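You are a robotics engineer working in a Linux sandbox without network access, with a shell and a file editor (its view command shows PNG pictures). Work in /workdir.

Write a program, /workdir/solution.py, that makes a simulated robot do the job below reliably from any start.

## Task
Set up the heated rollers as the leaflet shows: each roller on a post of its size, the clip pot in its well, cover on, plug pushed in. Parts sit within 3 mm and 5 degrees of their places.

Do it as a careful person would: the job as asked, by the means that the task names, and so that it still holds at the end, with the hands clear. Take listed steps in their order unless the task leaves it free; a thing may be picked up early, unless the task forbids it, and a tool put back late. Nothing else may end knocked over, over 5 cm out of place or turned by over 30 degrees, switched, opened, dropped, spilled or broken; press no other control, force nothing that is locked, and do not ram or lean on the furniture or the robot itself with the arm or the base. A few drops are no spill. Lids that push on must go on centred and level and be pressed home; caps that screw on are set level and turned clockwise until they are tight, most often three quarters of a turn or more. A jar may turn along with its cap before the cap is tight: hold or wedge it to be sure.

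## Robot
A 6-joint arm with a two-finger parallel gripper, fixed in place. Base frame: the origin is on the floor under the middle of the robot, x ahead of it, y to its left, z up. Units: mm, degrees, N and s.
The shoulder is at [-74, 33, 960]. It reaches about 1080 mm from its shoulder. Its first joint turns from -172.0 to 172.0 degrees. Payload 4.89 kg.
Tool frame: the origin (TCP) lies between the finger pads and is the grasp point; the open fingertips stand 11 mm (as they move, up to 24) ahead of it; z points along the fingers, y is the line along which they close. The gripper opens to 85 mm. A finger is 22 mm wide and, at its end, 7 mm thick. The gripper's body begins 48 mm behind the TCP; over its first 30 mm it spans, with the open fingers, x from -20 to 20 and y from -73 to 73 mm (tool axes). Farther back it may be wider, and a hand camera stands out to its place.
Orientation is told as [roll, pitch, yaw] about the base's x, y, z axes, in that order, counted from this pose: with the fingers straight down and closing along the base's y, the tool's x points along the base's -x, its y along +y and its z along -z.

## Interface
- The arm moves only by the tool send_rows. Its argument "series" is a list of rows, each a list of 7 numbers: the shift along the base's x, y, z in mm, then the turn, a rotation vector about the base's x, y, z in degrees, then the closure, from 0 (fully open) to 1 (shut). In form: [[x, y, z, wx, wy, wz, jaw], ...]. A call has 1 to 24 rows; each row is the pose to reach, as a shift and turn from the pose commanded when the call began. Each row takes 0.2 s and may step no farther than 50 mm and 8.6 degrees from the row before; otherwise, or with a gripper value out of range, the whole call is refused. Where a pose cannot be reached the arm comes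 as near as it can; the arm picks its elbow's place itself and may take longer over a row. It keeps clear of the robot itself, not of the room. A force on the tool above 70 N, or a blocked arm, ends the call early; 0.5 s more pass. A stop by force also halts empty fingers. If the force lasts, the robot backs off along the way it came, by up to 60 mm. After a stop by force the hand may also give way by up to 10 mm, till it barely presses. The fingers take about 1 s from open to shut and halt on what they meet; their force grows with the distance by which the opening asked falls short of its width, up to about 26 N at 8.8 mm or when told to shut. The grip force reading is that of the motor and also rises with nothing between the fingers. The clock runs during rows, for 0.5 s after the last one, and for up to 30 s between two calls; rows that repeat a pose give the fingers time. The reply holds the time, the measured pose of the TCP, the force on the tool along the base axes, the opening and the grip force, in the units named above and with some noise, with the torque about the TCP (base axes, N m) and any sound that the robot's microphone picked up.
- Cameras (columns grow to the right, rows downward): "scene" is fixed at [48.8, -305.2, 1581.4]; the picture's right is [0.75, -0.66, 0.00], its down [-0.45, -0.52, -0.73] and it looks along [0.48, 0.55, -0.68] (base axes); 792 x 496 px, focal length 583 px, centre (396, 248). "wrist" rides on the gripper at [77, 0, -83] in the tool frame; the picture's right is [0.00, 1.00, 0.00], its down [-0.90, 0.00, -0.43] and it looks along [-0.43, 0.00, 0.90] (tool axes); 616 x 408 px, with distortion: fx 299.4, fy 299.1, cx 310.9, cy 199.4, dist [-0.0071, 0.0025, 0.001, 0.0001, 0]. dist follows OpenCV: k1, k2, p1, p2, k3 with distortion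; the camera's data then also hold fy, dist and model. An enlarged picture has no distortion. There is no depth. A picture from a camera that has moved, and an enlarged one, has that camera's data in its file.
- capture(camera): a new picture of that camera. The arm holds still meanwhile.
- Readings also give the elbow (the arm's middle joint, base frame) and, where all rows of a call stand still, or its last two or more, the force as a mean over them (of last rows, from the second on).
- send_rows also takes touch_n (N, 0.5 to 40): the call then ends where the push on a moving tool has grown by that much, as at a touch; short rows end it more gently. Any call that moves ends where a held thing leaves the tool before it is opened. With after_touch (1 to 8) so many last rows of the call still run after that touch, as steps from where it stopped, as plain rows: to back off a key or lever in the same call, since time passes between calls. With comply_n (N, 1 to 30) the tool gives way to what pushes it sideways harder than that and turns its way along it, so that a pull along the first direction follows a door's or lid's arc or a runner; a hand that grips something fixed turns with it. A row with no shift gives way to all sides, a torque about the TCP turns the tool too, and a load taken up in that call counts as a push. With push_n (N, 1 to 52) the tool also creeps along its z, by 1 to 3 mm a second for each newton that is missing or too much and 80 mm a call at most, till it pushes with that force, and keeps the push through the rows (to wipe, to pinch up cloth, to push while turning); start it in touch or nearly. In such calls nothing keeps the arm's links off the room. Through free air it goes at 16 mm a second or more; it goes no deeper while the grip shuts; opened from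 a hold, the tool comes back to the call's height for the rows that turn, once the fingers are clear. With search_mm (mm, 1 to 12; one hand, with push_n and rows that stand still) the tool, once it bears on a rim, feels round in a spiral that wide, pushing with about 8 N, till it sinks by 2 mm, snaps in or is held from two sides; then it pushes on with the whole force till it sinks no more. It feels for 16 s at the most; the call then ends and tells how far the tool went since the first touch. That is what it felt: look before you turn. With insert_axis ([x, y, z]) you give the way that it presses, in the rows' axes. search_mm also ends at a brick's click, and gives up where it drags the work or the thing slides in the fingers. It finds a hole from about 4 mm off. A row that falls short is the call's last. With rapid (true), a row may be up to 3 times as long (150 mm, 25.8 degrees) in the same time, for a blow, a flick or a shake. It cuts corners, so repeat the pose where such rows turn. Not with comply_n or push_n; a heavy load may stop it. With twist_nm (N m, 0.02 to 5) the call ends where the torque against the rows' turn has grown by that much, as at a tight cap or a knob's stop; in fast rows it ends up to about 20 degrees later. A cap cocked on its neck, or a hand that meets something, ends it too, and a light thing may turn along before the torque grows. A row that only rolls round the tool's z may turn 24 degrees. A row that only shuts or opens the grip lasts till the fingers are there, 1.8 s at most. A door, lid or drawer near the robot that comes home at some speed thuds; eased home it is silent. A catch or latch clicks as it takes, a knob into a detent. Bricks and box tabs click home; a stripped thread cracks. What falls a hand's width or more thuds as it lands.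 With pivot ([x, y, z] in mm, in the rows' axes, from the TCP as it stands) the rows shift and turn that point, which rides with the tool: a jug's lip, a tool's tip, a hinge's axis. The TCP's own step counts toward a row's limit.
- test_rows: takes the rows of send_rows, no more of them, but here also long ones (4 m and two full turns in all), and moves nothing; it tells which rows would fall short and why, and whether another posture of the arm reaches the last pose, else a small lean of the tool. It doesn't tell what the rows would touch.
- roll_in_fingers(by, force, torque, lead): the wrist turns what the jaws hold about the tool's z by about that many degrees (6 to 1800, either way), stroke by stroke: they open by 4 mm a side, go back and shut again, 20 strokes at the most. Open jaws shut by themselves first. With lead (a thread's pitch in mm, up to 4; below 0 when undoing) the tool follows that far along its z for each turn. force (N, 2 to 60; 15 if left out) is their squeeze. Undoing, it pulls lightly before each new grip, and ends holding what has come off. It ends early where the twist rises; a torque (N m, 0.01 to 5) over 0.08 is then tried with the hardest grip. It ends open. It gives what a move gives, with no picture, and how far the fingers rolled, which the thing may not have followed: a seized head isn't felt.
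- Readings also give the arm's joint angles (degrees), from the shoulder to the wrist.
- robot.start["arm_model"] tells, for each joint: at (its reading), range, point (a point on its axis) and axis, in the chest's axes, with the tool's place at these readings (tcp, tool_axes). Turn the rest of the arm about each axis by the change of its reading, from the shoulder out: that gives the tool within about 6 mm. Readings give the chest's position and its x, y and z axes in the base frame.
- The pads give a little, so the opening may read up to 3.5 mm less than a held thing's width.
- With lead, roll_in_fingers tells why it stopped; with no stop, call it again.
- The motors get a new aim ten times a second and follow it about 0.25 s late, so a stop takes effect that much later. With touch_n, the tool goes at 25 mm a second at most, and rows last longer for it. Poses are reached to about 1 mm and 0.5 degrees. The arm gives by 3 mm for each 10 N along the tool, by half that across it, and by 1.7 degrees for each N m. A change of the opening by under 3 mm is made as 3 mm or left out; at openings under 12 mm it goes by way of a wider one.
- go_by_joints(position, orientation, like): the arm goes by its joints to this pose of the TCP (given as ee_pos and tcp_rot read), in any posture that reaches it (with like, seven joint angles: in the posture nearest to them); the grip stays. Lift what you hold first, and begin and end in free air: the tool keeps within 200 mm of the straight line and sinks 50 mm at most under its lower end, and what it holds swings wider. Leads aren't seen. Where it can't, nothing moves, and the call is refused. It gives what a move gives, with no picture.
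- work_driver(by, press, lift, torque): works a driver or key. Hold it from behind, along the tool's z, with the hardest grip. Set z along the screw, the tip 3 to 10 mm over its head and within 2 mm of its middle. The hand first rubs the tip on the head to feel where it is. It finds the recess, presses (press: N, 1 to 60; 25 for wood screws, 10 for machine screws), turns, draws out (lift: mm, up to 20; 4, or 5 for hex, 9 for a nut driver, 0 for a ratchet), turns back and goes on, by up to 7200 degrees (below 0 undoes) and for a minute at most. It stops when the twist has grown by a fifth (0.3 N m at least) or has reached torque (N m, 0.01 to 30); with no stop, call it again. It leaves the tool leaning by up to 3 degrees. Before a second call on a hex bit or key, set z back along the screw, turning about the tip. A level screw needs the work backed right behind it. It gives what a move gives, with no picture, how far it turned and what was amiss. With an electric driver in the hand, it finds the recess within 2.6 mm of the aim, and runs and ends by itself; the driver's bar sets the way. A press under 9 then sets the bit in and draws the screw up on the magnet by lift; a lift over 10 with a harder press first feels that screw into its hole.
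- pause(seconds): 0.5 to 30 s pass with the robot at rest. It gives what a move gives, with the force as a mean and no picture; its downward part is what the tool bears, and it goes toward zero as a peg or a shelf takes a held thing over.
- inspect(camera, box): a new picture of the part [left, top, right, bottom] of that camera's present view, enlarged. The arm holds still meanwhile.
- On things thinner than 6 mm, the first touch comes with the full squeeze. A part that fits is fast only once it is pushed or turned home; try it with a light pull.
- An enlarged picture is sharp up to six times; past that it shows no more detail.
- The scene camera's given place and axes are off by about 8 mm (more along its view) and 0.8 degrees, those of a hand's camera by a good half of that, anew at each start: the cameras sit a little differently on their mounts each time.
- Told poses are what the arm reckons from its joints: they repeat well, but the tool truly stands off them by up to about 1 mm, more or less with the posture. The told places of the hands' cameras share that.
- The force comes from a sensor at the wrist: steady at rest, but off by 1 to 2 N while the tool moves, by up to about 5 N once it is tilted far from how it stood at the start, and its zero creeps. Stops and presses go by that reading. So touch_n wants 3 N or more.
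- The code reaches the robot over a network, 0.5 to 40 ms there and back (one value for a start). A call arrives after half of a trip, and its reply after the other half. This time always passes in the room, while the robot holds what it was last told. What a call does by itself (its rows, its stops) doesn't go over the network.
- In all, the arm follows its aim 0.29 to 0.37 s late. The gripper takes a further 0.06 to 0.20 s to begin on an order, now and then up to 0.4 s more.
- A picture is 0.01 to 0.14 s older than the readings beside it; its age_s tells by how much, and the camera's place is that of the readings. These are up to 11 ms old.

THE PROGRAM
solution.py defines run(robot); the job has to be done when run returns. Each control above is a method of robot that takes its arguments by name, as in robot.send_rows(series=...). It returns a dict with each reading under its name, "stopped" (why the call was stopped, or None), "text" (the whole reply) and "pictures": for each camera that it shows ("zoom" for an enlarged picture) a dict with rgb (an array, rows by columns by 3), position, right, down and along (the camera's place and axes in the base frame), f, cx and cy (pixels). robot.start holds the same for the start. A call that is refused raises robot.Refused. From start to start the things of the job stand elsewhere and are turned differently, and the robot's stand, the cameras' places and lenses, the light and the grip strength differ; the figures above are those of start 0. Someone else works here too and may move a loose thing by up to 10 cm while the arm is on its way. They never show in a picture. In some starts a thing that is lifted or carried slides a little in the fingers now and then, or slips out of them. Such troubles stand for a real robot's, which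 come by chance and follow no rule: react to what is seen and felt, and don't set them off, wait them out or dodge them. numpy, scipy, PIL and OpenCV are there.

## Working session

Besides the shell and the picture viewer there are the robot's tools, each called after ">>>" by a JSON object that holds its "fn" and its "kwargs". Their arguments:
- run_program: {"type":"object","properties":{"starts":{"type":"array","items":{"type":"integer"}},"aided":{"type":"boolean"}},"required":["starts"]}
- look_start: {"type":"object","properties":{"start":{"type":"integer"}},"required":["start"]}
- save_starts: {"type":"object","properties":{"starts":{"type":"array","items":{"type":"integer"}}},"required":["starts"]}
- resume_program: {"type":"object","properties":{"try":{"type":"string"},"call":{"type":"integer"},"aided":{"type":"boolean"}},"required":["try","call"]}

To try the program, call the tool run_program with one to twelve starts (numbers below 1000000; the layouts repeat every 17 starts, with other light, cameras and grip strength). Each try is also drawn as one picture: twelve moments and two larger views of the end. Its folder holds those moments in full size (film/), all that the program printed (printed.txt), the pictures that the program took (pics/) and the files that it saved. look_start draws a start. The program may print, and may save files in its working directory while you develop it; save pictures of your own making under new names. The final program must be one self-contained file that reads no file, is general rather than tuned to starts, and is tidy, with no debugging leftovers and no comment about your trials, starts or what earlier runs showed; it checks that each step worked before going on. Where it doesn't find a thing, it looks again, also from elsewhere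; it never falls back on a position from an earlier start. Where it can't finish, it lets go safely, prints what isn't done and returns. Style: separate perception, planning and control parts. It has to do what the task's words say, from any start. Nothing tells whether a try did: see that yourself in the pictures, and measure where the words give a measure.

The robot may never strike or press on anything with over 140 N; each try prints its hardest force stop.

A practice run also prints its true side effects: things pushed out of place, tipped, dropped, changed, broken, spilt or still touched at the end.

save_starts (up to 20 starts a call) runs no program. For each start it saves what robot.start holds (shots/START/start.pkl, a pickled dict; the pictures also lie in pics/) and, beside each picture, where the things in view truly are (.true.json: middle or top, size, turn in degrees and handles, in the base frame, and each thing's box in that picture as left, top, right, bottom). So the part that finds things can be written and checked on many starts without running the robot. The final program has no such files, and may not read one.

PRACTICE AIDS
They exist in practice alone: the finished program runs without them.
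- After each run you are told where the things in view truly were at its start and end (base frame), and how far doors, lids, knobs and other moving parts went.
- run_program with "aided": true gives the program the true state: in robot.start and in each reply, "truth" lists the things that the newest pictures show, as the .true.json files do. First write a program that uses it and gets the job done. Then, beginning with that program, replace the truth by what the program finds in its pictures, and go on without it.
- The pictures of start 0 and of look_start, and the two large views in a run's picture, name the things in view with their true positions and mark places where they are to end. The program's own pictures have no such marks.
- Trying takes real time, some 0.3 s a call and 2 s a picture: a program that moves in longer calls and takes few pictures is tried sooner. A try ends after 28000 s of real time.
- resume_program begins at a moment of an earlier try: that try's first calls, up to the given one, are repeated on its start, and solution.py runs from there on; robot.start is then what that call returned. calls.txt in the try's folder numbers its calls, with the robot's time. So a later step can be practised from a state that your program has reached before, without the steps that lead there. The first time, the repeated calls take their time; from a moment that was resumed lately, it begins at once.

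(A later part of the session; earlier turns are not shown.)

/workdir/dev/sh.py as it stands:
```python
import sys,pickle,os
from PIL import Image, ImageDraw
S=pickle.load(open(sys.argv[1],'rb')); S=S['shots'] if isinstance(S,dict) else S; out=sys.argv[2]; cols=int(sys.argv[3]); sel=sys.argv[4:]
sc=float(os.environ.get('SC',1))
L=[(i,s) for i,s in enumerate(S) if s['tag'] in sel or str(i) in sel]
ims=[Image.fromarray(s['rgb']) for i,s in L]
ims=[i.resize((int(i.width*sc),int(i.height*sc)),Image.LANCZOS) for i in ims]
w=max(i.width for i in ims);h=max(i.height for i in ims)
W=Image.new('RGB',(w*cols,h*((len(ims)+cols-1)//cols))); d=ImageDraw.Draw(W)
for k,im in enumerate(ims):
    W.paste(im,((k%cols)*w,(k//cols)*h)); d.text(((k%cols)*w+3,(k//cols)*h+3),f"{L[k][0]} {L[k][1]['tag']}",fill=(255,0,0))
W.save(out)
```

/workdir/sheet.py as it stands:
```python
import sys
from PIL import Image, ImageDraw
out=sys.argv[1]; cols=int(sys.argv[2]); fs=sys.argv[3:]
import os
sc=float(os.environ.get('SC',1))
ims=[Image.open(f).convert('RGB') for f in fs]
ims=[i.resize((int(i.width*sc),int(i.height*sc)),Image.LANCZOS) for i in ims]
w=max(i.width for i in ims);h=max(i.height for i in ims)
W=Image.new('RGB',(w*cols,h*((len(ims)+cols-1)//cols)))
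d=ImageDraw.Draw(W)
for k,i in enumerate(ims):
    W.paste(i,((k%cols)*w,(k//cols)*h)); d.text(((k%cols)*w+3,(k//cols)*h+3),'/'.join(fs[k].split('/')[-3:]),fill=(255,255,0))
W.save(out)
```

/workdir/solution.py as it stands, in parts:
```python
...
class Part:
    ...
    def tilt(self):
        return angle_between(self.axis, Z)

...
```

>>> {"fn": "run_program", "kwargs": {"starts": [21,29,31], "aided": true}}

```text
start 21: the program ran to its end; ended at 31 s after 21 calls; force stops 0; side effects: none; picture: runs/008_start21/film.png
truly, at the start (base frame, mm): large hair roller middle [653.0, 736.0, 779.0], turned -26.0 degrees; large hair roller middle [632.0, 658.0, 779.0], turned -90.0 degrees; large hair roller middle [502.0, 611.0, 779.0], turned 167.0 degrees; large hair roller middle [566.0, 591.0, 779.0], turned -90.0 degrees; medium hair roller middle [403.0, 707.0, 771.0], turned -69.0 degrees; medium hair roller middle [566.0, 524.0, 779.0], turned -90.0 degrees; medium hair roller middle [632.0, 524.0, 779.0], turned -90.0 degrees; medium hair roller middle [566.0, 658.0, 779.0], turned -90.0 degrees; small hair roller middle [500.0, 659.0, 779.0], turned -90.0 degrees; small hair roller middle [504.0, 498.0, 779.0], turned 56.0 degrees; small hair roller middle [707.0, 728.0, 779.0], turned -5.0 degrees; small hair roller middle [635.0, 609.0, 779.0], turned 77.0 degrees; clip pot middle [770.0, 501.0, 775.0], turned 76.0 degrees; roller cover middle [512.0, -70.0, 791.0], turned 177.0 degrees; heater plug middle [704.0, 90.0, 748.0], turned 90.0 degrees; roller heater middle [555.0, 310.0, 793.0], turned -90.0 degrees
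truly, at the end (base frame, mm): small hair roller middle [504.0, 498.0, 779.0], turned 56.0 degrees; roller cover middle [512.0, -70.0, 791.0], turned 177.0 degrees; heater plug middle [704.0, 90.0, 748.0], turned 90.0 degrees; blue towel middle [426.0, -386.0, 745.0], its own corners [[420.0, -441.0, 748.0], [291.0, -555.0, 743.0], [533.0, -557.0, 743.0], [579.0, -259.0, 743.0]], 72% lying open
no view

start 29: the program ran to its end; ended at 36 s after 25 calls; force stops 0; side effects: none; picture: runs/008_start29/film.png
truly, at the start (base frame, mm): large hair roller middle [283.0, 692.0, 779.0], turned 12.0 degrees; large hair roller middle [370.0, 665.0, 779.0], turned -45.0 degrees; large hair roller middle [304.0, 559.0, 779.0], turned 23.0 degrees; large hair roller middle [383.0, 566.0, 779.0], turned 39.0 degrees; medium hair roller middle [221.0, 630.0, 779.0], turned 27.0 degrees; medium hair roller middle [454.0, 581.0, 779.0], turned -143.0 degrees; medium hair roller middle [499.0, 537.0, 776.0], turned -151.0 degrees; medium hair roller middle [324.0, 618.0, 779.0], turned -45.0 degrees; small hair roller middle [409.0, 495.0, 779.0], turned 116.0 degrees; small hair roller middle [341.0, 427.0, 752.0], turned -41.0 degrees; small hair roller middle [409.0, 697.0, 779.0], turned -94.0 degrees; small hair roller middle [419.0, 640.0, 779.0], turned 63.0 degrees; clip pot middle [371.0, 782.0, 778.0], turned -54.0 degrees; roller cover middle [780.0, 90.0, 791.0], turned -141.0 degrees; heater plug middle [823.0, 314.0, 748.0], turned 135.0 degrees; roller heater middle [562.0, 364.0, 793.0], turned -45.0 degrees
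truly, at the end (base frame, mm): large hair roller middle [283.0, 692.0, 779.0], turned 12.0 degrees; large hair roller middle [370.0, 665.0, 779.0], turned -45.0 degrees; large hair roller middle [304.0, 559.0, 779.0], turned 23.0 degrees; large hair roller middle [383.0, 566.0, 779.0], turned 39.0 degrees; medium hair roller middle [221.0, 630.0, 779.0], turned 27.0 degrees; medium hair roller middle [454.0, 581.0, 779.0], turned -143.0 degrees; medium hair roller middle [499.0, 537.0, 776.0], turned -151.0 degrees; medium hair roller middle [324.0, 618.0, 779.0], turned -45.0 degrees; small hair roller middle [409.0, 495.0, 779.0], turned 116.0 degrees; small hair roller middle [341.0, 427.0, 752.0], turned -41.0 degrees; small hair roller middle [409.0, 697.0, 779.0], turned -94.0 degrees; small hair roller middle [419.0, 640.0, 779.0], turned 63.0 degrees; clip pot middle [371.0, 782.0, 778.0], turned -54.0 degrees; roller cover middle [780.0, 90.0, 791.0], turned -141.0 degrees; heater plug middle [823.0, 314.0, 748.0], turned 135.0 degrees; roller heater middle [562.0, 364.0, 793.0], turned -45.0 degrees
no view

start 31: the program ran to its end; ended at 40 s after 27 calls; force stops 0; side effects: none; picture: runs/008_start31/film.png
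truly, at the start (base frame, mm): large hair roller middle [784.0, 750.0, 758.0], turned -3.0 degrees; large hair roller middle [726.0, 592.0, 779.0], turned -2.0 degrees; large hair roller middle [600.0, 542.0, 779.0], turned -90.0 degrees; large hair roller middle [666.0, 542.0, 779.0], turned -90.0 degrees; medium hair roller middle [534.0, 680.0, 756.0], turned 88.0 degrees; medium hair roller middle [662.0, 428.0, 777.0], turned -6.0 degrees; medium hair roller middle [747.0, 447.0, 779.0], turned -133.0 degrees; medium hair roller middle [666.0, 609.0, 779.0], turned -90.0 degrees; small hair roller middle [606.0, 599.0, 779.0], turned 44.0 degrees; small hair roller middle [600.0, 475.0, 779.0], turned -90.0 degrees; small hair roller middle [717.0, 747.0, 752.0], turned 3.0 degrees; small hair roller middle [732.0, 542.0, 779.0], turned -90.0 degrees; clip pot middle [807.0, 569.0, 778.0], turned -95.0 degrees; roller cover middle [612.0, -78.0, 791.0], turned -71.0 degrees; heater plug middle [804.0, 40.0, 748.0], turned 90.0 degrees
truly, at the end (base frame, mm): large hair roller middle [784.0, 750.0, 758.0], turned -3.0 degrees; large hair roller middle [726.0, 592.0, 779.0], turned -2.0 degrees; large hair roller middle [600.0, 542.0, 779.0], turned -90.0 degrees; large hair roller middle [666.0, 542.0, 779.0], turned -90.0 degrees; medium hair roller middle [534.0, 680.0, 756.0], turned 88.0 degrees; medium hair roller middle [662.0, 428.0, 777.0], turned -6.0 degrees; medium hair roller middle [747.0, 447.0, 779.0], turned -133.0 degrees; medium hair roller middle [666.0, 609.0, 779.0], turned -90.0 degrees; small hair roller middle [606.0, 599.0, 779.0], turned 44.0 degrees; small hair roller middle [600.0, 475.0, 779.0], turned -90.0 degrees; small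 hair roller middle [717.0, 747.0, 752.0], turned 3.0 degrees; small hair roller middle [732.0, 542.0, 779.0], turned -90.0 degrees; clip pot middle [807.0, 569.0, 778.0], turned -95.0 degrees; roller cover middle [612.0, -78.0, 791.0], turned -71.0 degrees; heater plug middle [804.0, 40.0, 748.0], turned 90.0 degrees; roller heater middle [655.0, 260.0, 793.0], turned -90.0 degrees
no view
no view
```

```bash
cd /workdir; ls runs; sed -i "s/S=pickle.load(open(sys.argv\[1\],'rb'));/S=pickle.load(open(sys.argv[1],'rb')); S=S['shots'] if isinstance(S,dict) else S;/" dev/sh.py; SC=0.7 python3 dev/sh.py runs/*start31/data.pkl pics/a.png 4 h0 h1 h2 s0 s1 s2 close c0 c1
```

```text
002_start1
003_start0
004_start0
005_start0
006_start0
007_start0
008_start21
008_start29
008_start31
```

View /workdir/pics/a.png

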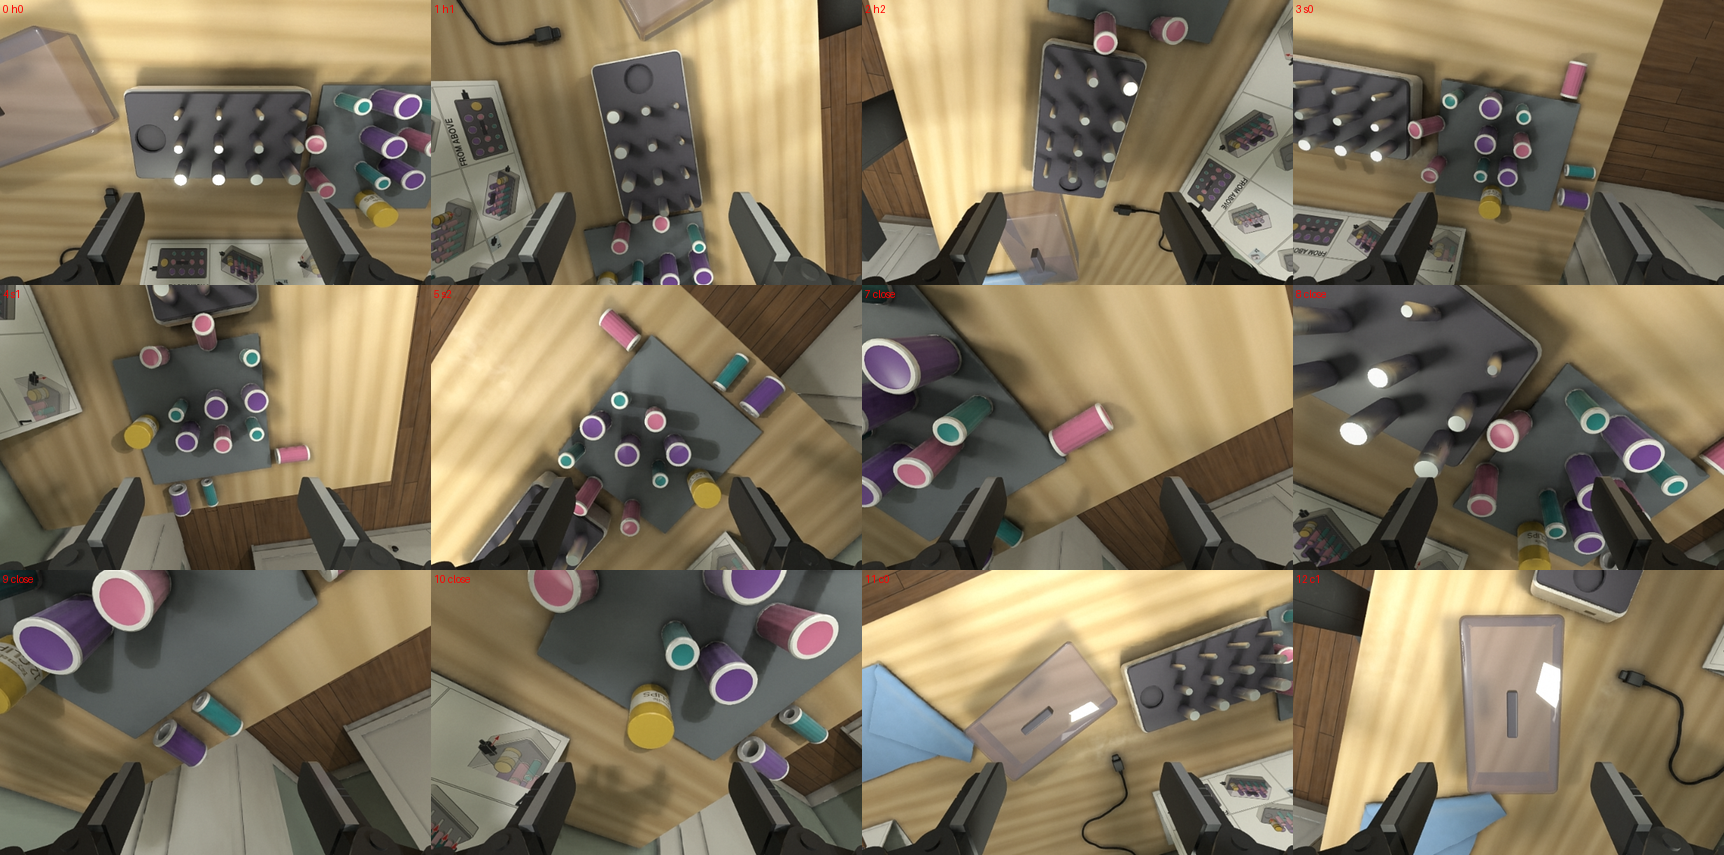

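>>> {"fn": "run_program", "kwargs": {"starts": [34,35,36,37,39,40,41,42,43,44,45,50], "aided": true}}

```text
start 34: the program ran to its end; ended at 34 s after 23 calls; force stops 0; side effects: none; picture: runs/009_start34/film.png
truly, at the start (base frame, mm): large hair roller middle [594.0, 748.0, 779.0], turned 125.0 degrees; large hair roller middle [632.0, 658.0, 779.0], turned -90.0 degrees; large hair roller middle [500.0, 591.0, 779.0], turned -90.0 degrees; large hair roller middle [583.0, 577.0, 779.0], turned 86.0 degrees; medium hair roller middle [380.0, 695.0, 771.0], turned -53.0 degrees; medium hair roller middle [572.0, 509.0, 779.0], turned 31.0 degrees; medium hair roller middle [645.0, 512.0, 779.0], turned -155.0 degrees; medium hair roller middle [566.0, 658.0, 779.0], turned -90.0 degrees; small hair roller middle [500.0, 658.0, 779.0], turned -90.0 degrees; small hair roller middle [510.0, 497.0, 779.0], turned 36.0 degrees; small hair roller middle [769.0, 667.0, 752.0], turned 89.0 degrees; small hair roller middle [632.0, 591.0, 779.0], turned -90.0 degrees; clip pot middle [708.0, 521.0, 778.0], turned -90.0 degrees; roller cover middle [561.0, -45.0, 791.0], turned 2.0 degrees; heater plug middle [704.0, 90.0, 748.0], turned 90.0 degrees
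truly, at the end (base frame, mm): large hair roller middle [594.0, 748.0, 779.0], turned 125.0 degrees; large hair roller middle [632.0, 658.0, 779.0], turned -90.0 degrees; large hair roller middle [500.0, 591.0, 779.0], turned -90.0 degrees; large hair roller middle [583.0, 577.0, 779.0], turned 86.0 degrees; medium hair roller middle [380.0, 695.0, 771.0], turned -53.0 degrees; medium hair roller middle [572.0, 509.0, 779.0], turned 31.0 degrees; medium hair roller middle [645.0, 512.0, 779.0], turned -155.0 degrees; medium hair roller middle [566.0, 658.0, 779.0], turned -90.0 degrees; small hair roller middle [500.0, 658.0, 779.0], turned -90.0 degrees; small hair roller middle [510.0, 497.0, 779.0], turned 36.0 degrees; small hair roller middle [769.0, 667.0, 752.0], turned 89.0 degrees; small hair roller middle [632.0, 591.0, 779.0], turned -90.0 degrees; clip pot middle [708.0, 521.0, 778.0], turned -90.0 degrees; roller cover middle [561.0, -45.0, 791.0], turned 2.0 degrees; heater plug middle [704.0, 90.0, 748.0], turned 90.0 degrees
no view

start 35: the program ran to its end; ended at 32 s after 21 calls; force stops 0; side effects: none; picture: runs/009_start35/film.png
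truly, at the start (base frame, mm): large hair roller middle [716.0, 453.0, 779.0], turned -52.0 degrees; large hair roller middle [682.0, 358.0, 779.0], turned -90.0 degrees; large hair roller middle [550.0, 291.0, 779.0], turned -90.0 degrees; large hair roller middle [616.0, 291.0, 779.0], turned -90.0 degrees; medium hair roller middle [452.0, 412.0, 771.0], turned 99.0 degrees; medium hair roller middle [616.0, 224.0, 779.0], turned -90.0 degrees; medium hair roller middle [682.0, 224.0, 779.0], turned -90.0 degrees; medium hair roller middle [616.0, 358.0, 779.0], turned -90.0 degrees; small hair roller middle [527.0, 341.0, 779.0], turned -46.0 degrees; small hair roller middle [550.0, 224.0, 779.0], turned -90.0 degrees; small hair roller middle [740.0, 341.0, 779.0], turned -150.0 degrees; small hair roller middle [682.0, 291.0, 779.0], turned -90.0 degrees; clip pot middle [742.0, 200.0, 778.0], turned 93.0 degrees; roller cover middle [605.0, -380.0, 791.0], turned -7.0 degrees; heater plug middle [754.0, -210.0, 748.0], turned 90.0 degrees; roller board middle [655.0, 325.0, 744.0], turned -90.0 degrees
truly, at the end (base frame, mm): large hair roller middle [716.0, 453.0, 779.0], turned -52.0 degrees; large hair roller middle [682.0, 358.0, 779.0], turned -90.0 degrees; large hair roller middle [550.0, 291.0, 779.0], turned -90.0 degrees; large hair roller middle [616.0, 291.0, 779.0], turned -90.0 degrees; medium hair roller middle [452.0, 412.0, 771.0], turned 99.0 degrees; medium hair roller middle [616.0, 224.0, 779.0], turned -90.0 degrees; medium hair roller middle [682.0, 224.0, 779.0], turned -90.0 degrees; medium hair roller middle [616.0, 358.0, 779.0], turned -90.0 degrees; small hair roller middle [527.0, 341.0, 779.0], turned -46.0 degrees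; small hair roller middle [550.0, 224.0, 779.0], turned -90.0 degrees; small hair roller middle [740.0, 341.0, 779.0], turned -150.0 degrees; small hair roller middle [682.0, 291.0, 779.0], turned -90.0 degrees; clip pot middle [742.0, 200.0, 778.0], turned 93.0 degrees; roller cover middle [605.0, -380.0, 791.0], turned -7.0 degrees; heater plug middle [754.0, -210.0, 748.0], turned 90.0 degrees; blue towel middle [476.0, -686.0, 745.0], its own corners [[470.0, -741.0, 748.0], [341.0, -855.0, 743.0], [583.0, -857.0, 743.0], [629.0, -559.0, 743.0]], 72% lying open
no view

start 36: the program ran to its end; ended at 35 s after 23 calls; force stops 0; side effects: none; picture: runs/009_start36/film.png
truly, at the start (base frame, mm): large hair roller middle [664.0, 506.0, 779.0], turned -111.0 degrees; large hair roller middle [732.0, 408.0, 779.0], turned -90.0 degrees; large hair roller middle [600.0, 342.0, 779.0], turned -90.0 degrees; large hair roller middle [661.0, 307.0, 779.0], turned -8.0 degrees; medium hair roller middle [483.0, 469.0, 771.0], turned -175.0 degrees; medium hair roller middle [678.0, 228.0, 776.0], turned -163.0 degrees; medium hair roller middle [746.0, 243.0, 779.0], turned -87.0 degrees; medium hair roller middle [666.0, 408.0, 779.0], turned -90.0 degrees; small hair roller middle [600.0, 408.0, 779.0], turned -90.0 degrees; small hair roller middle [600.0, 274.0, 779.0], turned -90.0 degrees; small hair roller middle [696.0, 455.0, 779.0], turned -170.0 degrees; small hair roller middle [727.0, 311.0, 779.0], turned 105.0 degrees; clip pot middle [820.0, 396.0, 778.0], turned -153.0 degrees; roller cover middle [588.0, -299.0, 791.0], turned 92.0 degrees; heater plug middle [804.0, -160.0, 748.0], turned 90.0 degrees; roller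 board middle [705.0, 375.0, 744.0], turned -90.0 degrees
truly, at the end (base frame, mm): large hair roller middle [664.0, 506.0, 779.0], turned -111.0 degrees; large hair roller middle [732.0, 408.0, 779.0], turned -90.0 degrees; large hair roller middle [600.0, 342.0, 779.0], turned -90.0 degrees; large hair roller middle [661.0, 307.0, 779.0], turned -8.0 degrees; medium hair roller middle [483.0, 469.0, 771.0], turned -175.0 degrees; medium hair roller middle [678.0, 228.0, 776.0], turned -163.0 degrees; medium hair roller middle [746.0, 243.0, 779.0], turned -87.0 degrees; medium hair roller middle [666.0, 408.0, 779.0], turned -90.0 degrees; small hair roller middle [600.0, 408.0, 779.0], turned -90.0 degrees; small hair roller middle [600.0, 274.0, 779.0], turned -90.0 degrees; small hair roller middle [696.0, 455.0, 779.0], turned -170.0 degrees; small hair roller middle [727.0, 311.0, 779.0], turned 105.0 degrees; clip pot middle [820.0, 396.0, 778.0], turned -153.0 degrees; roller cover middle [588.0, -299.0, 791.0], turned 92.0 degrees; heater plug middle [804.0, -160.0, 748.0], turned 90.0 degrees
no view

start 37: the program ran to its end; ended at 33 s after 23 calls; force stops 0; side effects: none; picture: runs/009_start37/film.png
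truly, at the start (base frame, mm): large hair roller middle [701.0, 528.0, 779.0], turned 11.0 degrees; large hair roller middle [632.0, 658.0, 779.0], turned -90.0 degrees; large hair roller middle [500.0, 591.0, 779.0], turned -90.0 degrees; large hair roller middle [566.0, 591.0, 779.0], turned -90.0 degrees; medium hair roller middle [409.0, 733.0, 771.0], turned -130.0 degrees; medium hair roller middle [566.0, 524.0, 779.0], turned -90.0 degrees; medium hair roller middle [647.0, 561.0, 779.0], turned 172.0 degrees; medium hair roller middle [566.0, 658.0, 779.0], turned -90.0 degrees; small hair roller middle [500.0, 658.0, 779.0], turned -90.0 degrees; small hair roller middle [500.0, 524.0, 779.0], turned -90.0 degrees; small hair roller middle [616.0, 752.0, 779.0], turned 3.0 degrees; small hair roller middle [554.0, 473.0, 775.0], turned -89.0 degrees; clip pot middle [705.0, 596.0, 778.0], turned 176.0 degrees; roller cover middle [507.0, -74.0, 791.0], turned 8.0 degrees; heater plug middle [704.0, 90.0, 748.0], turned 90.0 degrees; roller heater middle [555.0, 310.0, 793.0], turned -90.0 degrees
truly, at the end (base frame, mm): large hair roller middle [701.0, 528.0, 779.0], turned 11.0 degrees; large hair roller middle [632.0, 658.0, 779.0], turned -90.0 degrees; large hair roller middle [500.0, 591.0, 779.0], turned -90.0 degrees; large hair roller middle [566.0, 591.0, 779.0], turned -90.0 degrees; medium hair roller middle [409.0, 733.0, 771.0], turned -130.0 degrees; medium hair roller middle [566.0, 524.0, 779.0], turned -90.0 degrees; medium hair roller middle [647.0, 561.0, 779.0], turned 172.0 degrees; medium hair roller middle [566.0, 658.0, 779.0], turned -90.0 degrees; small hair roller middle [500.0, 658.0, 779.0], turned -90.0 degrees;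 small hair roller middle [500.0, 524.0, 779.0], turned -90.0 degrees; small hair roller middle [616.0, 752.0, 779.0], turned 3.0 degrees; small hair roller middle [554.0, 473.0, 775.0], turned -89.0 degrees; clip pot middle [705.0, 596.0, 778.0], turned 176.0 degrees; roller cover middle [507.0, -74.0, 791.0], turned 8.0 degrees; heater plug middle [704.0, 90.0, 748.0], turned 90.0 degrees; blue towel middle [426.0, -386.0, 745.0], its own corners [[420.0, -441.0, 748.0], [291.0, -555.0, 743.0], [533.0, -557.0, 743.0], [579.0, -259.0, 743.0]], 72% lying open
no view

start 39: the program ran to its end; ended at 32 s after 21 calls; force stops 0; side effects: none; picture: runs/009_start39/film.png
truly, at the start (base frame, mm): large hair roller middle [576.0, 571.0, 779.0], turned 141.0 degrees; large hair roller middle [632.0, 508.0, 779.0], turned -90.0 degrees; large hair roller middle [500.0, 441.0, 779.0], turned -90.0 degrees; large hair roller middle [566.0, 441.0, 779.0], turned -90.0 degrees; medium hair roller middle [315.0, 571.0, 771.0], turned 84.0 degrees; medium hair roller middle [566.0, 374.0, 779.0], turned -90.0 degrees; medium hair roller middle [632.0, 374.0, 779.0], turned -90.0 degrees; medium hair roller middle [566.0, 508.0, 779.0], turned -90.0 degrees; small hair roller middle [500.0, 508.0, 779.0], turned -90.0 degrees; small hair roller middle [493.0, 389.0, 779.0], turned -156.0 degrees; small hair roller middle [691.0, 570.0, 779.0], turned -134.0 degrees; small hair roller middle [655.0, 437.0, 779.0], turned 129.0 degrees; clip pot middle [704.0, 491.0, 778.0], turned -93.0 degrees; roller cover middle [627.0, -190.0, 791.0], turned 8.0 degrees; heater plug middle [704.0, -60.0, 748.0], turned 90.0 degrees; roller board middle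 [605.0, 475.0, 744.0], turned -90.0 degrees
truly, at the end (base frame, mm): large hair roller middle [576.0, 571.0, 779.0], turned 141.0 degrees; large hair roller middle [632.0, 508.0, 779.0], turned -90.0 degrees; large hair roller middle [500.0, 441.0, 779.0], turned -90.0 degrees; large hair roller middle [566.0, 441.0, 779.0], turned -90.0 degrees; medium hair roller middle [566.0, 374.0, 779.0], turned -90.0 degrees; medium hair roller middle [632.0, 374.0, 779.0], turned -90.0 degrees; medium hair roller middle [566.0, 508.0, 779.0], turned -90.0 degrees; small hair roller middle [493.0, 389.0, 779.0], turned -156.0 degrees; small hair roller middle [691.0, 570.0, 779.0], turned -134.0 degrees; small hair roller middle [655.0, 437.0, 779.0], turned 129.0 degrees; clip pot middle [704.0, 491.0, 778.0], turned -93.0 degrees; roller cover middle [627.0, -190.0, 791.0], turned 8.0 degrees; heater plug middle [704.0, -60.0, 748.0], turned 90.0 degrees; heater cord middle [915.0, -131.0, 760.0]
no view

start 40: the program ran to its end; ended at 31 s after 21 calls; force stops 0; side effects: none; picture: runs/009_start40/film.png
truly, at the start (base frame, mm): large hair roller middle [688.0, 561.0, 779.0], turned -91.0 degrees; large hair roller middle [644.0, 483.0, 779.0], turned -71.0 degrees; large hair roller middle [499.0, 433.0, 779.0], turned -90.0 degrees; large hair roller middle [565.0, 432.0, 779.0], turned -90.0 degrees; medium hair roller middle [476.0, 583.0, 779.0], turned -31.0 degrees; medium hair roller middle [564.0, 365.0, 779.0], turned -90.0 degrees; medium hair roller middle [625.0, 378.0, 779.0], turned 48.0 degrees; medium hair roller middle [565.0, 499.0, 779.0], turned -90.0 degrees; small hair roller middle [499.0, 500.0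, 779.0], turned -90.0 degrees; small hair roller middle [498.0, 366.0, 779.0], turned -90.0 degrees; small hair roller middle [563.0, 555.0, 779.0], turned 19.0 degrees; small hair roller middle [631.0, 432.0, 779.0], turned -90.0 degrees; clip pot middle [752.0, 340.0, 774.0], turned -94.0 degrees; roller cover middle [493.0, -182.0, 791.0], turned 105.0 degrees; heater plug middle [704.0, -60.0, 748.0], turned 90.0 degrees; roller heater middle [555.0, 160.0, 793.0], turned -90.0 degrees
truly, at the end (base frame, mm): large hair roller middle [644.0, 483.0, 779.0], turned -71.0 degrees; large hair roller middle [499.0, 433.0, 779.0], turned -90.0 degrees; large hair roller middle [565.0, 432.0, 779.0], turned -90.0 degrees; medium hair roller middle [476.0, 583.0, 779.0], turned -31.0 degrees; medium hair roller middle [564.0, 365.0, 779.0], turned -90.0 degrees; medium hair roller middle [625.0, 378.0, 779.0], turned 48.0 degrees; medium hair roller middle [565.0, 499.0, 779.0], turned -90.0 degrees; small hair roller middle [499.0, 500.0, 779.0], turned -90.0 degrees; small hair roller middle [498.0, 366.0, 779.0], turned -90.0 degrees; small hair roller middle [563.0, 555.0, 779.0], turned 19.0 degrees; small hair roller middle [631.0, 432.0, 779.0], turned -90.0 degrees; clip pot middle [752.0, 340.0, 774.0], turned -94.0 degrees; roller cover middle [493.0, -182.0, 791.0], turned 105.0 degrees; heater plug middle [704.0, -60.0, 748.0], turned 90.0 degrees; roller heater middle [555.0, 160.0, 793.0], turned -90.0 degrees
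no view

start 41: the program ran to its end; ended at 34 s after 25 calls; force stops 0; side effects: none; picture: runs/009_start41/film.png
truly, at the start (base frame, mm): large hair roller middle [669.0, -72.0, 779.0], turned -143.0 degrees; large hair roller middle [682.0, -141.0, 779.0], turned -90.0 degrees; large hair roller middle [538.0, -195.0, 779.0], turned 103.0 degrees; large hair roller middle [616.0, -208.0, 779.0], turned -90.0 degrees; medium hair roller middle [467.0, -105.0, 771.0], turned 61.0 degrees; medium hair roller middle [603.0, -322.0, 776.0], turned -85.0 degrees; medium hair roller middle [707.0, -292.0, 779.0], turned -173.0 degrees; medium hair roller middle [600.0, -262.0, 779.0], turned -9.0 degrees; small hair roller middle [610.0, -153.0, 779.0], turned -50.0 degrees; small hair roller middle [530.0, -276.0, 779.0], turned -3.0 degrees; small hair roller middle [749.0, -50.0, 779.0], turned 172.0 degrees; small hair roller middle [559.0, -327.0, 775.0], turned -103.0 degrees; clip pot middle [750.0, -200.0, 778.0], turned 65.0 degrees; roller cover middle [671.0, -838.0, 791.0], turned 178.0 degrees; heater plug middle [754.0, -710.0, 748.0], turned 90.0 degrees; roller heater middle [605.0, -490.0, 793.0], turned -90.0 degrees
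truly, at the end (base frame, mm): medium hair roller middle [467.0, -105.0, 771.0], turned 61.0 degrees; medium hair roller middle [707.0, -292.0, 779.0], turned -173.0 degrees; small hair roller middle [530.0, -276.0, 779.0], turned -3.0 degrees; small hair roller middle [749.0, -50.0, 779.0], turned 172.0 degrees; roller cover middle [671.0, -838.0, 791.0], turned 178.0 degrees; heater plug middle [754.0, -710.0, 748.0], turned 90.0 degrees; roller heater middle [605.0, -490.0, 793.0], turned -90.0 degrees
no view

start 42: the program ran to its end; ended at 35 s after 21 calls; force stops 0; side effects: none; picture: runs/009_start42/film.png
truly, at the start (base frame, mm): large hair roller middle [731.0, 533.0, 779.0], turned -30.0 degrees; large hair roller middle [632.0, 558.0, 779.0], turned -90.0 degrees; large hair roller middle [500.0, 491.0, 779.0], turned -90.0 degrees; large hair roller middle [566.0, 491.0, 779.0], turned -90.0 degrees; medium hair roller middle [436.0, 639.0, 771.0], turned 40.0 degrees; medium hair roller middle [549.0, 400.0, 779.0], turned -22.0 degrees; medium hair roller middle [632.0, 392.0, 779.0], turned -33.0 degrees; medium hair roller middle [566.0, 558.0, 779.0], turned -90.0 degrees; small hair roller middle [499.0, 540.0, 779.0], turned -116.0 degrees; small hair roller middle [490.0, 412.0, 779.0], turned 118.0 degrees; small hair roller middle [709.0, 434.0, 779.0], turned 12.0 degrees; small hair roller middle [632.0, 491.0, 779.0], turned -90.0 degrees; clip pot middle [704.0, 713.0, 762.0], turned 171.0 degrees; roller cover middle [533.0, -127.0, 791.0], turned -97.0 degrees; heater plug middle [704.0, -10.0, 748.0], turned 90.0 degrees; roller heater middle [555.0, 210.0, 793.0], turned -90.0 degrees
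truly, at the end (base frame, mm): large hair roller middle [500.0, 491.0, 779.0], turned -90.0 degrees; medium hair roller middle [436.0, 639.0, 771.0], turned 40.0 degrees; small hair roller middle [499.0, 540.0, 779.0], turned -116.0 degrees; clip pot middle [704.0, 713.0, 762.0], turned 171.0 degrees; roller cover middle [533.0, -127.0, 791.0], turned -97.0 degrees; heater plug middle [704.0, -10.0, 748.0], turned 90.0 degrees; roller heater middle [555.0, 210.0, 793.0], turned -90.0 degrees
no view

start 43: the program ran to its end; ended at 34 s after 23 calls; force stops 0; side effects: none; picture: runs/009_start43/film.png
truly, at the start (base frame, mm): large hair roller middle [765.0, 442.0, 779.0], turned -162.0 degrees; large hair roller middle [708.0, 353.0, 779.0], turned 164.0 degrees; large hair roller middle [540.0, 294.0, 779.0], turned 44.0 degrees; large hair roller middle [616.0, 292.0, 779.0], turned -90.0 degrees; medium hair roller middle [371.0, 410.0, 771.0], turned 56.0 degrees; medium hair roller middle [616.0, 225.0, 779.0], turned -90.0 degrees; medium hair roller middle [692.0, 212.0, 779.0], turned 21.0 degrees; medium hair roller middle [616.0, 359.0, 779.0], turned -90.0 degrees; small hair roller middle [550.0, 359.0, 779.0], turned -90.0 degrees; small hair roller middle [550.0, 225.0, 779.0], turned -90.0 degrees; small hair roller middle [680.0, 497.0, 752.0], turned 1.0 degrees; small hair roller middle [667.0, 277.0, 779.0], turned 149.0 degrees; clip pot middle [546.0, 458.0, 778.0], turned -176.0 degrees; roller cover middle [607.0, -377.0, 791.0], turned 12.0 degrees; heater plug middle [754.0, -210.0, 748.0], turned 90.0 degrees; roller board middle [655.0, 325.0, 744.0], turned -90.0 degrees
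truly, at the end (base frame, mm): large hair roller middle [765.0, 442.0, 779.0], turned -162.0 degrees; large hair roller middle [708.0, 353.0, 779.0], turned 164.0 degrees; small hair roller middle [680.0, 497.0, 752.0], turned 1.0 degrees; roller cover middle [607.0, -377.0, 791.0], turned 12.0 degrees; heater plug middle [754.0, -210.0, 748.0], turned 90.0 degrees; blue towel middle [476.0, -686.0, 745.0], its own corners [[471.0, -741.0, 748.0], [341.0, -855.0, 743.0], [583.0, -857.0, 743.0], [629.0, -558.0, 743.0]], 72% lying open
no view

start 44: the program ran to its end; ended at 33 s after 21 calls; force stops 0; side effects: none; picture: runs/009_start44/film.png
truly, at the start (base frame, mm): large hair roller middle [699.0, 701.0, 779.0], turned 16.0 degrees; large hair roller middle [632.0, 659.0, 779.0], turned -90.0 degrees; large hair roller middle [500.0, 592.0, 779.0], turned -90.0 degrees; large hair roller middle [562.0, 611.0, 779.0], turned -91.0 degrees; medium hair roller middle [498.0, 740.0, 779.0], turned 52.0 degrees; medium hair roller middle [576.0, 496.0, 779.0], turned 49.0 degrees; medium hair roller middle [632.0, 525.0, 779.0], turned -90.0 degrees; medium hair roller middle [566.0, 659.0, 779.0], turned -90.0 degrees; small hair roller middle [500.0, 659.0, 779.0], turned -90.0 degrees; small hair roller middle [512.0, 517.0, 779.0], turned 174.0 degrees; small hair roller middle [684.0, 623.0, 779.0], turned 126.0 degrees; small hair roller middle [632.0, 592.0, 779.0], turned -90.0 degrees; clip pot middle [746.0, 474.0, 774.0], turned 180.0 degrees; roller cover middle [502.0, -16.0, 791.0], turned 75.0 degrees; heater plug middle [704.0, 90.0, 748.0], turned 90.0 degrees; roller heater middle [555.0, 310.0, 793.0],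 turned -90.0 degrees
truly, at the end (base frame, mm): large hair roller middle [632.0, 659.0, 779.0], turned -90.0 degrees; large hair roller middle [500.0, 592.0, 779.0], turned -90.0 degrees; large hair roller middle [562.0, 611.0, 779.0], turned -91.0 degrees; medium hair roller middle [498.0, 740.0, 779.0], turned 52.0 degrees; medium hair roller middle [576.0, 496.0, 779.0], turned 49.0 degrees; medium hair roller middle [632.0, 525.0, 779.0], turned -90.0 degrees; medium hair roller middle [566.0, 659.0, 779.0], turned -90.0 degrees; small hair roller middle [500.0, 659.0, 779.0], turned -90.0 degrees; small hair roller middle [512.0, 517.0, 779.0], turned 174.0 degrees; small hair roller middle [684.0, 623.0, 779.0], turned 126.0 degrees; small hair roller middle [632.0, 592.0, 779.0], turned -90.0 degrees; clip pot middle [746.0, 474.0, 774.0], turned 180.0 degrees; roller cover middle [502.0, -16.0, 791.0], turned 75.0 degrees; heater plug middle [704.0, 90.0, 748.0], turned 90.0 degrees; roller heater middle [555.0, 310.0, 793.0], turned -90.0 degrees
no view

start 45: the program ran to its end; ended at 33 s after 23 calls; force stops 0; side effects: none; picture: runs/009_start45/film.png
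truly, at the start (base frame, mm): large hair roller middle [732.0, 534.0, 779.0], turned -37.0 degrees; large hair roller middle [632.0, 558.0, 779.0], turned -90.0 degrees; large hair roller middle [500.0, 491.0, 779.0], turned -90.0 degrees; large hair roller middle [566.0, 491.0, 779.0], turned -90.0 degrees; medium hair roller middle [500.0, 625.0, 779.0], turned -90.0 degrees; medium hair roller middle [566.0, 424.0, 779.0], turned -90.0 degrees; medium hair roller middle [632.0, 424.0, 779.0], turned -90.0 degrees; medium hair roller middle [566.0, 558.0, 779.0], turned -90.0 degrees; small hair roller middle [500.0, 558.0, 779.0], turned -90.0 degrees; small hair roller middle [506.0, 442.0, 779.0], turned -10.0 degrees; small hair roller middle [660.0, 698.0, 752.0], turned -177.0 degrees; small hair roller middle [632.0, 491.0, 779.0], turned -90.0 degrees; clip pot middle [696.0, 405.0, 778.0], turned -102.0 degrees; roller cover middle [543.0, -189.0, 791.0], turned 3.0 degrees; heater plug middle [704.0, -10.0, 748.0], turned 90.0 degrees; roller heater middle [555.0, 210.0, 793.0], turned -90.0 degrees
truly, at the end (base frame, mm): large hair roller middle [732.0, 534.0, 779.0], turned -37.0 degrees; large hair roller middle [632.0, 558.0, 779.0], turned -90.0 degrees; large hair roller middle [500.0, 491.0, 779.0], turned -90.0 degrees; large hair roller middle [566.0, 491.0, 779.0], turned -90.0 degrees; medium hair roller middle [500.0, 625.0, 779.0], turned -90.0 degrees; medium hair roller middle [566.0, 424.0, 779.0], turned -90.0 degrees; medium hair roller middle [632.0, 424.0, 779.0], turned -90.0 degrees; medium hair roller middle [566.0, 558.0, 779.0], turned -90.0 degrees; small hair roller middle [500.0, 558.0, 779.0], turned -90.0 degrees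; small hair roller middle [506.0, 442.0, 779.0], turned -10.0 degrees; small hair roller middle [660.0, 698.0, 752.0], turned -177.0 degrees; small hair roller middle [632.0, 491.0, 779.0], turned -90.0 degrees; clip pot middle [696.0, 405.0, 778.0], turned -102.0 degrees; roller cover middle [543.0, -189.0, 791.0], turned 3.0 degrees; heater plug middle [704.0, -10.0, 748.0], turned 90.0 degrees; blue towel middle [426.0, -486.0, 745.0], its own corners [[420.0, -541.0, 748.0], [291.0, -655.0, 743.0], [533.0, -657.0, 743.0], [579.0, -359.0, 743.0]], 72% lying open
no view

start 50: the program ran to its end; ended at 39 s after 27 calls; force stops 0; side effects: none; picture: runs/009_start50/film.png
truly, at the start (base frame, mm): large hair roller middle [528.0, 847.0, 758.0], turned 5.0 degrees; large hair roller middle [616.0, 704.0, 779.0], turned 176.0 degrees; large hair roller middle [440.0, 620.0, 758.0], turned -98.0 degrees; large hair roller middle [566.0, 642.0, 779.0], turned -90.0 degrees; medium hair roller middle [418.0, 775.0, 771.0], turned 70.0 degrees; medium hair roller middle [566.0, 575.0, 779.0], turned -90.0 degrees; medium hair roller middle [632.0, 575.0, 779.0], turned -90.0 degrees; medium hair roller middle [551.0, 707.0, 779.0], turned 163.0 degrees; small hair roller middle [500.0, 709.0, 779.0], turned -90.0 degrees; small hair roller middle [503.0, 546.0, 779.0], turned -62.0 degrees; small hair roller middle [694.0, 500.0, 752.0], turned 178.0 degrees; small hair roller middle [650.0, 642.0, 779.0], turned 93.0 degrees; clip pot middle [720.0, 729.0, 778.0], turned -70.0 degrees; roller cover middle [571.0, -38.0, 791.0], turned -5.0 degrees; heater plug middle [703.0, 140.0, 748.0], turned 90.0 degrees; roller heater middle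 [555.0, 360.0, 793.0], turned -90.0 degrees
truly, at the end (base frame, mm): large hair roller middle [528.0, 847.0, 758.0], turned 5.0 degrees; large hair roller middle [616.0, 704.0, 779.0], turned 176.0 degrees; large hair roller middle [440.0, 620.0, 758.0], turned -98.0 degrees; large hair roller middle [566.0, 642.0, 779.0], turned -90.0 degrees; medium hair roller middle [418.0, 775.0, 771.0], turned 70.0 degrees; medium hair roller middle [566.0, 575.0, 779.0], turned -90.0 degrees; medium hair roller middle [632.0, 575.0, 779.0], turned -90.0 degrees; medium hair roller middle [551.0, 707.0, 779.0], turned 163.0 degrees; small hair roller middle [500.0, 709.0, 779.0], turned -90.0 degrees; small hair roller middle [503.0, 546.0, 779.0], turned -62.0 degrees; small hair roller middle [694.0, 500.0, 752.0], turned 178.0 degrees; small hair roller middle [650.0, 642.0, 779.0], turned 93.0 degrees; clip pot middle [720.0, 729.0, 778.0], turned -70.0 degrees; roller cover middle [571.0, -38.0, 791.0], turned -5.0 degrees; heater plug middle [703.0, 140.0, 748.0], turned 90.0 degrees; blue towel middle [426.0, -336.0, 745.0], its own corners [[420.0, -391.0, 748.0], [291.0, -505.0, 743.0], [533.0, -507.0, 743.0], [579.0, -209.0, 743.0]], 72% lying open
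no view
```

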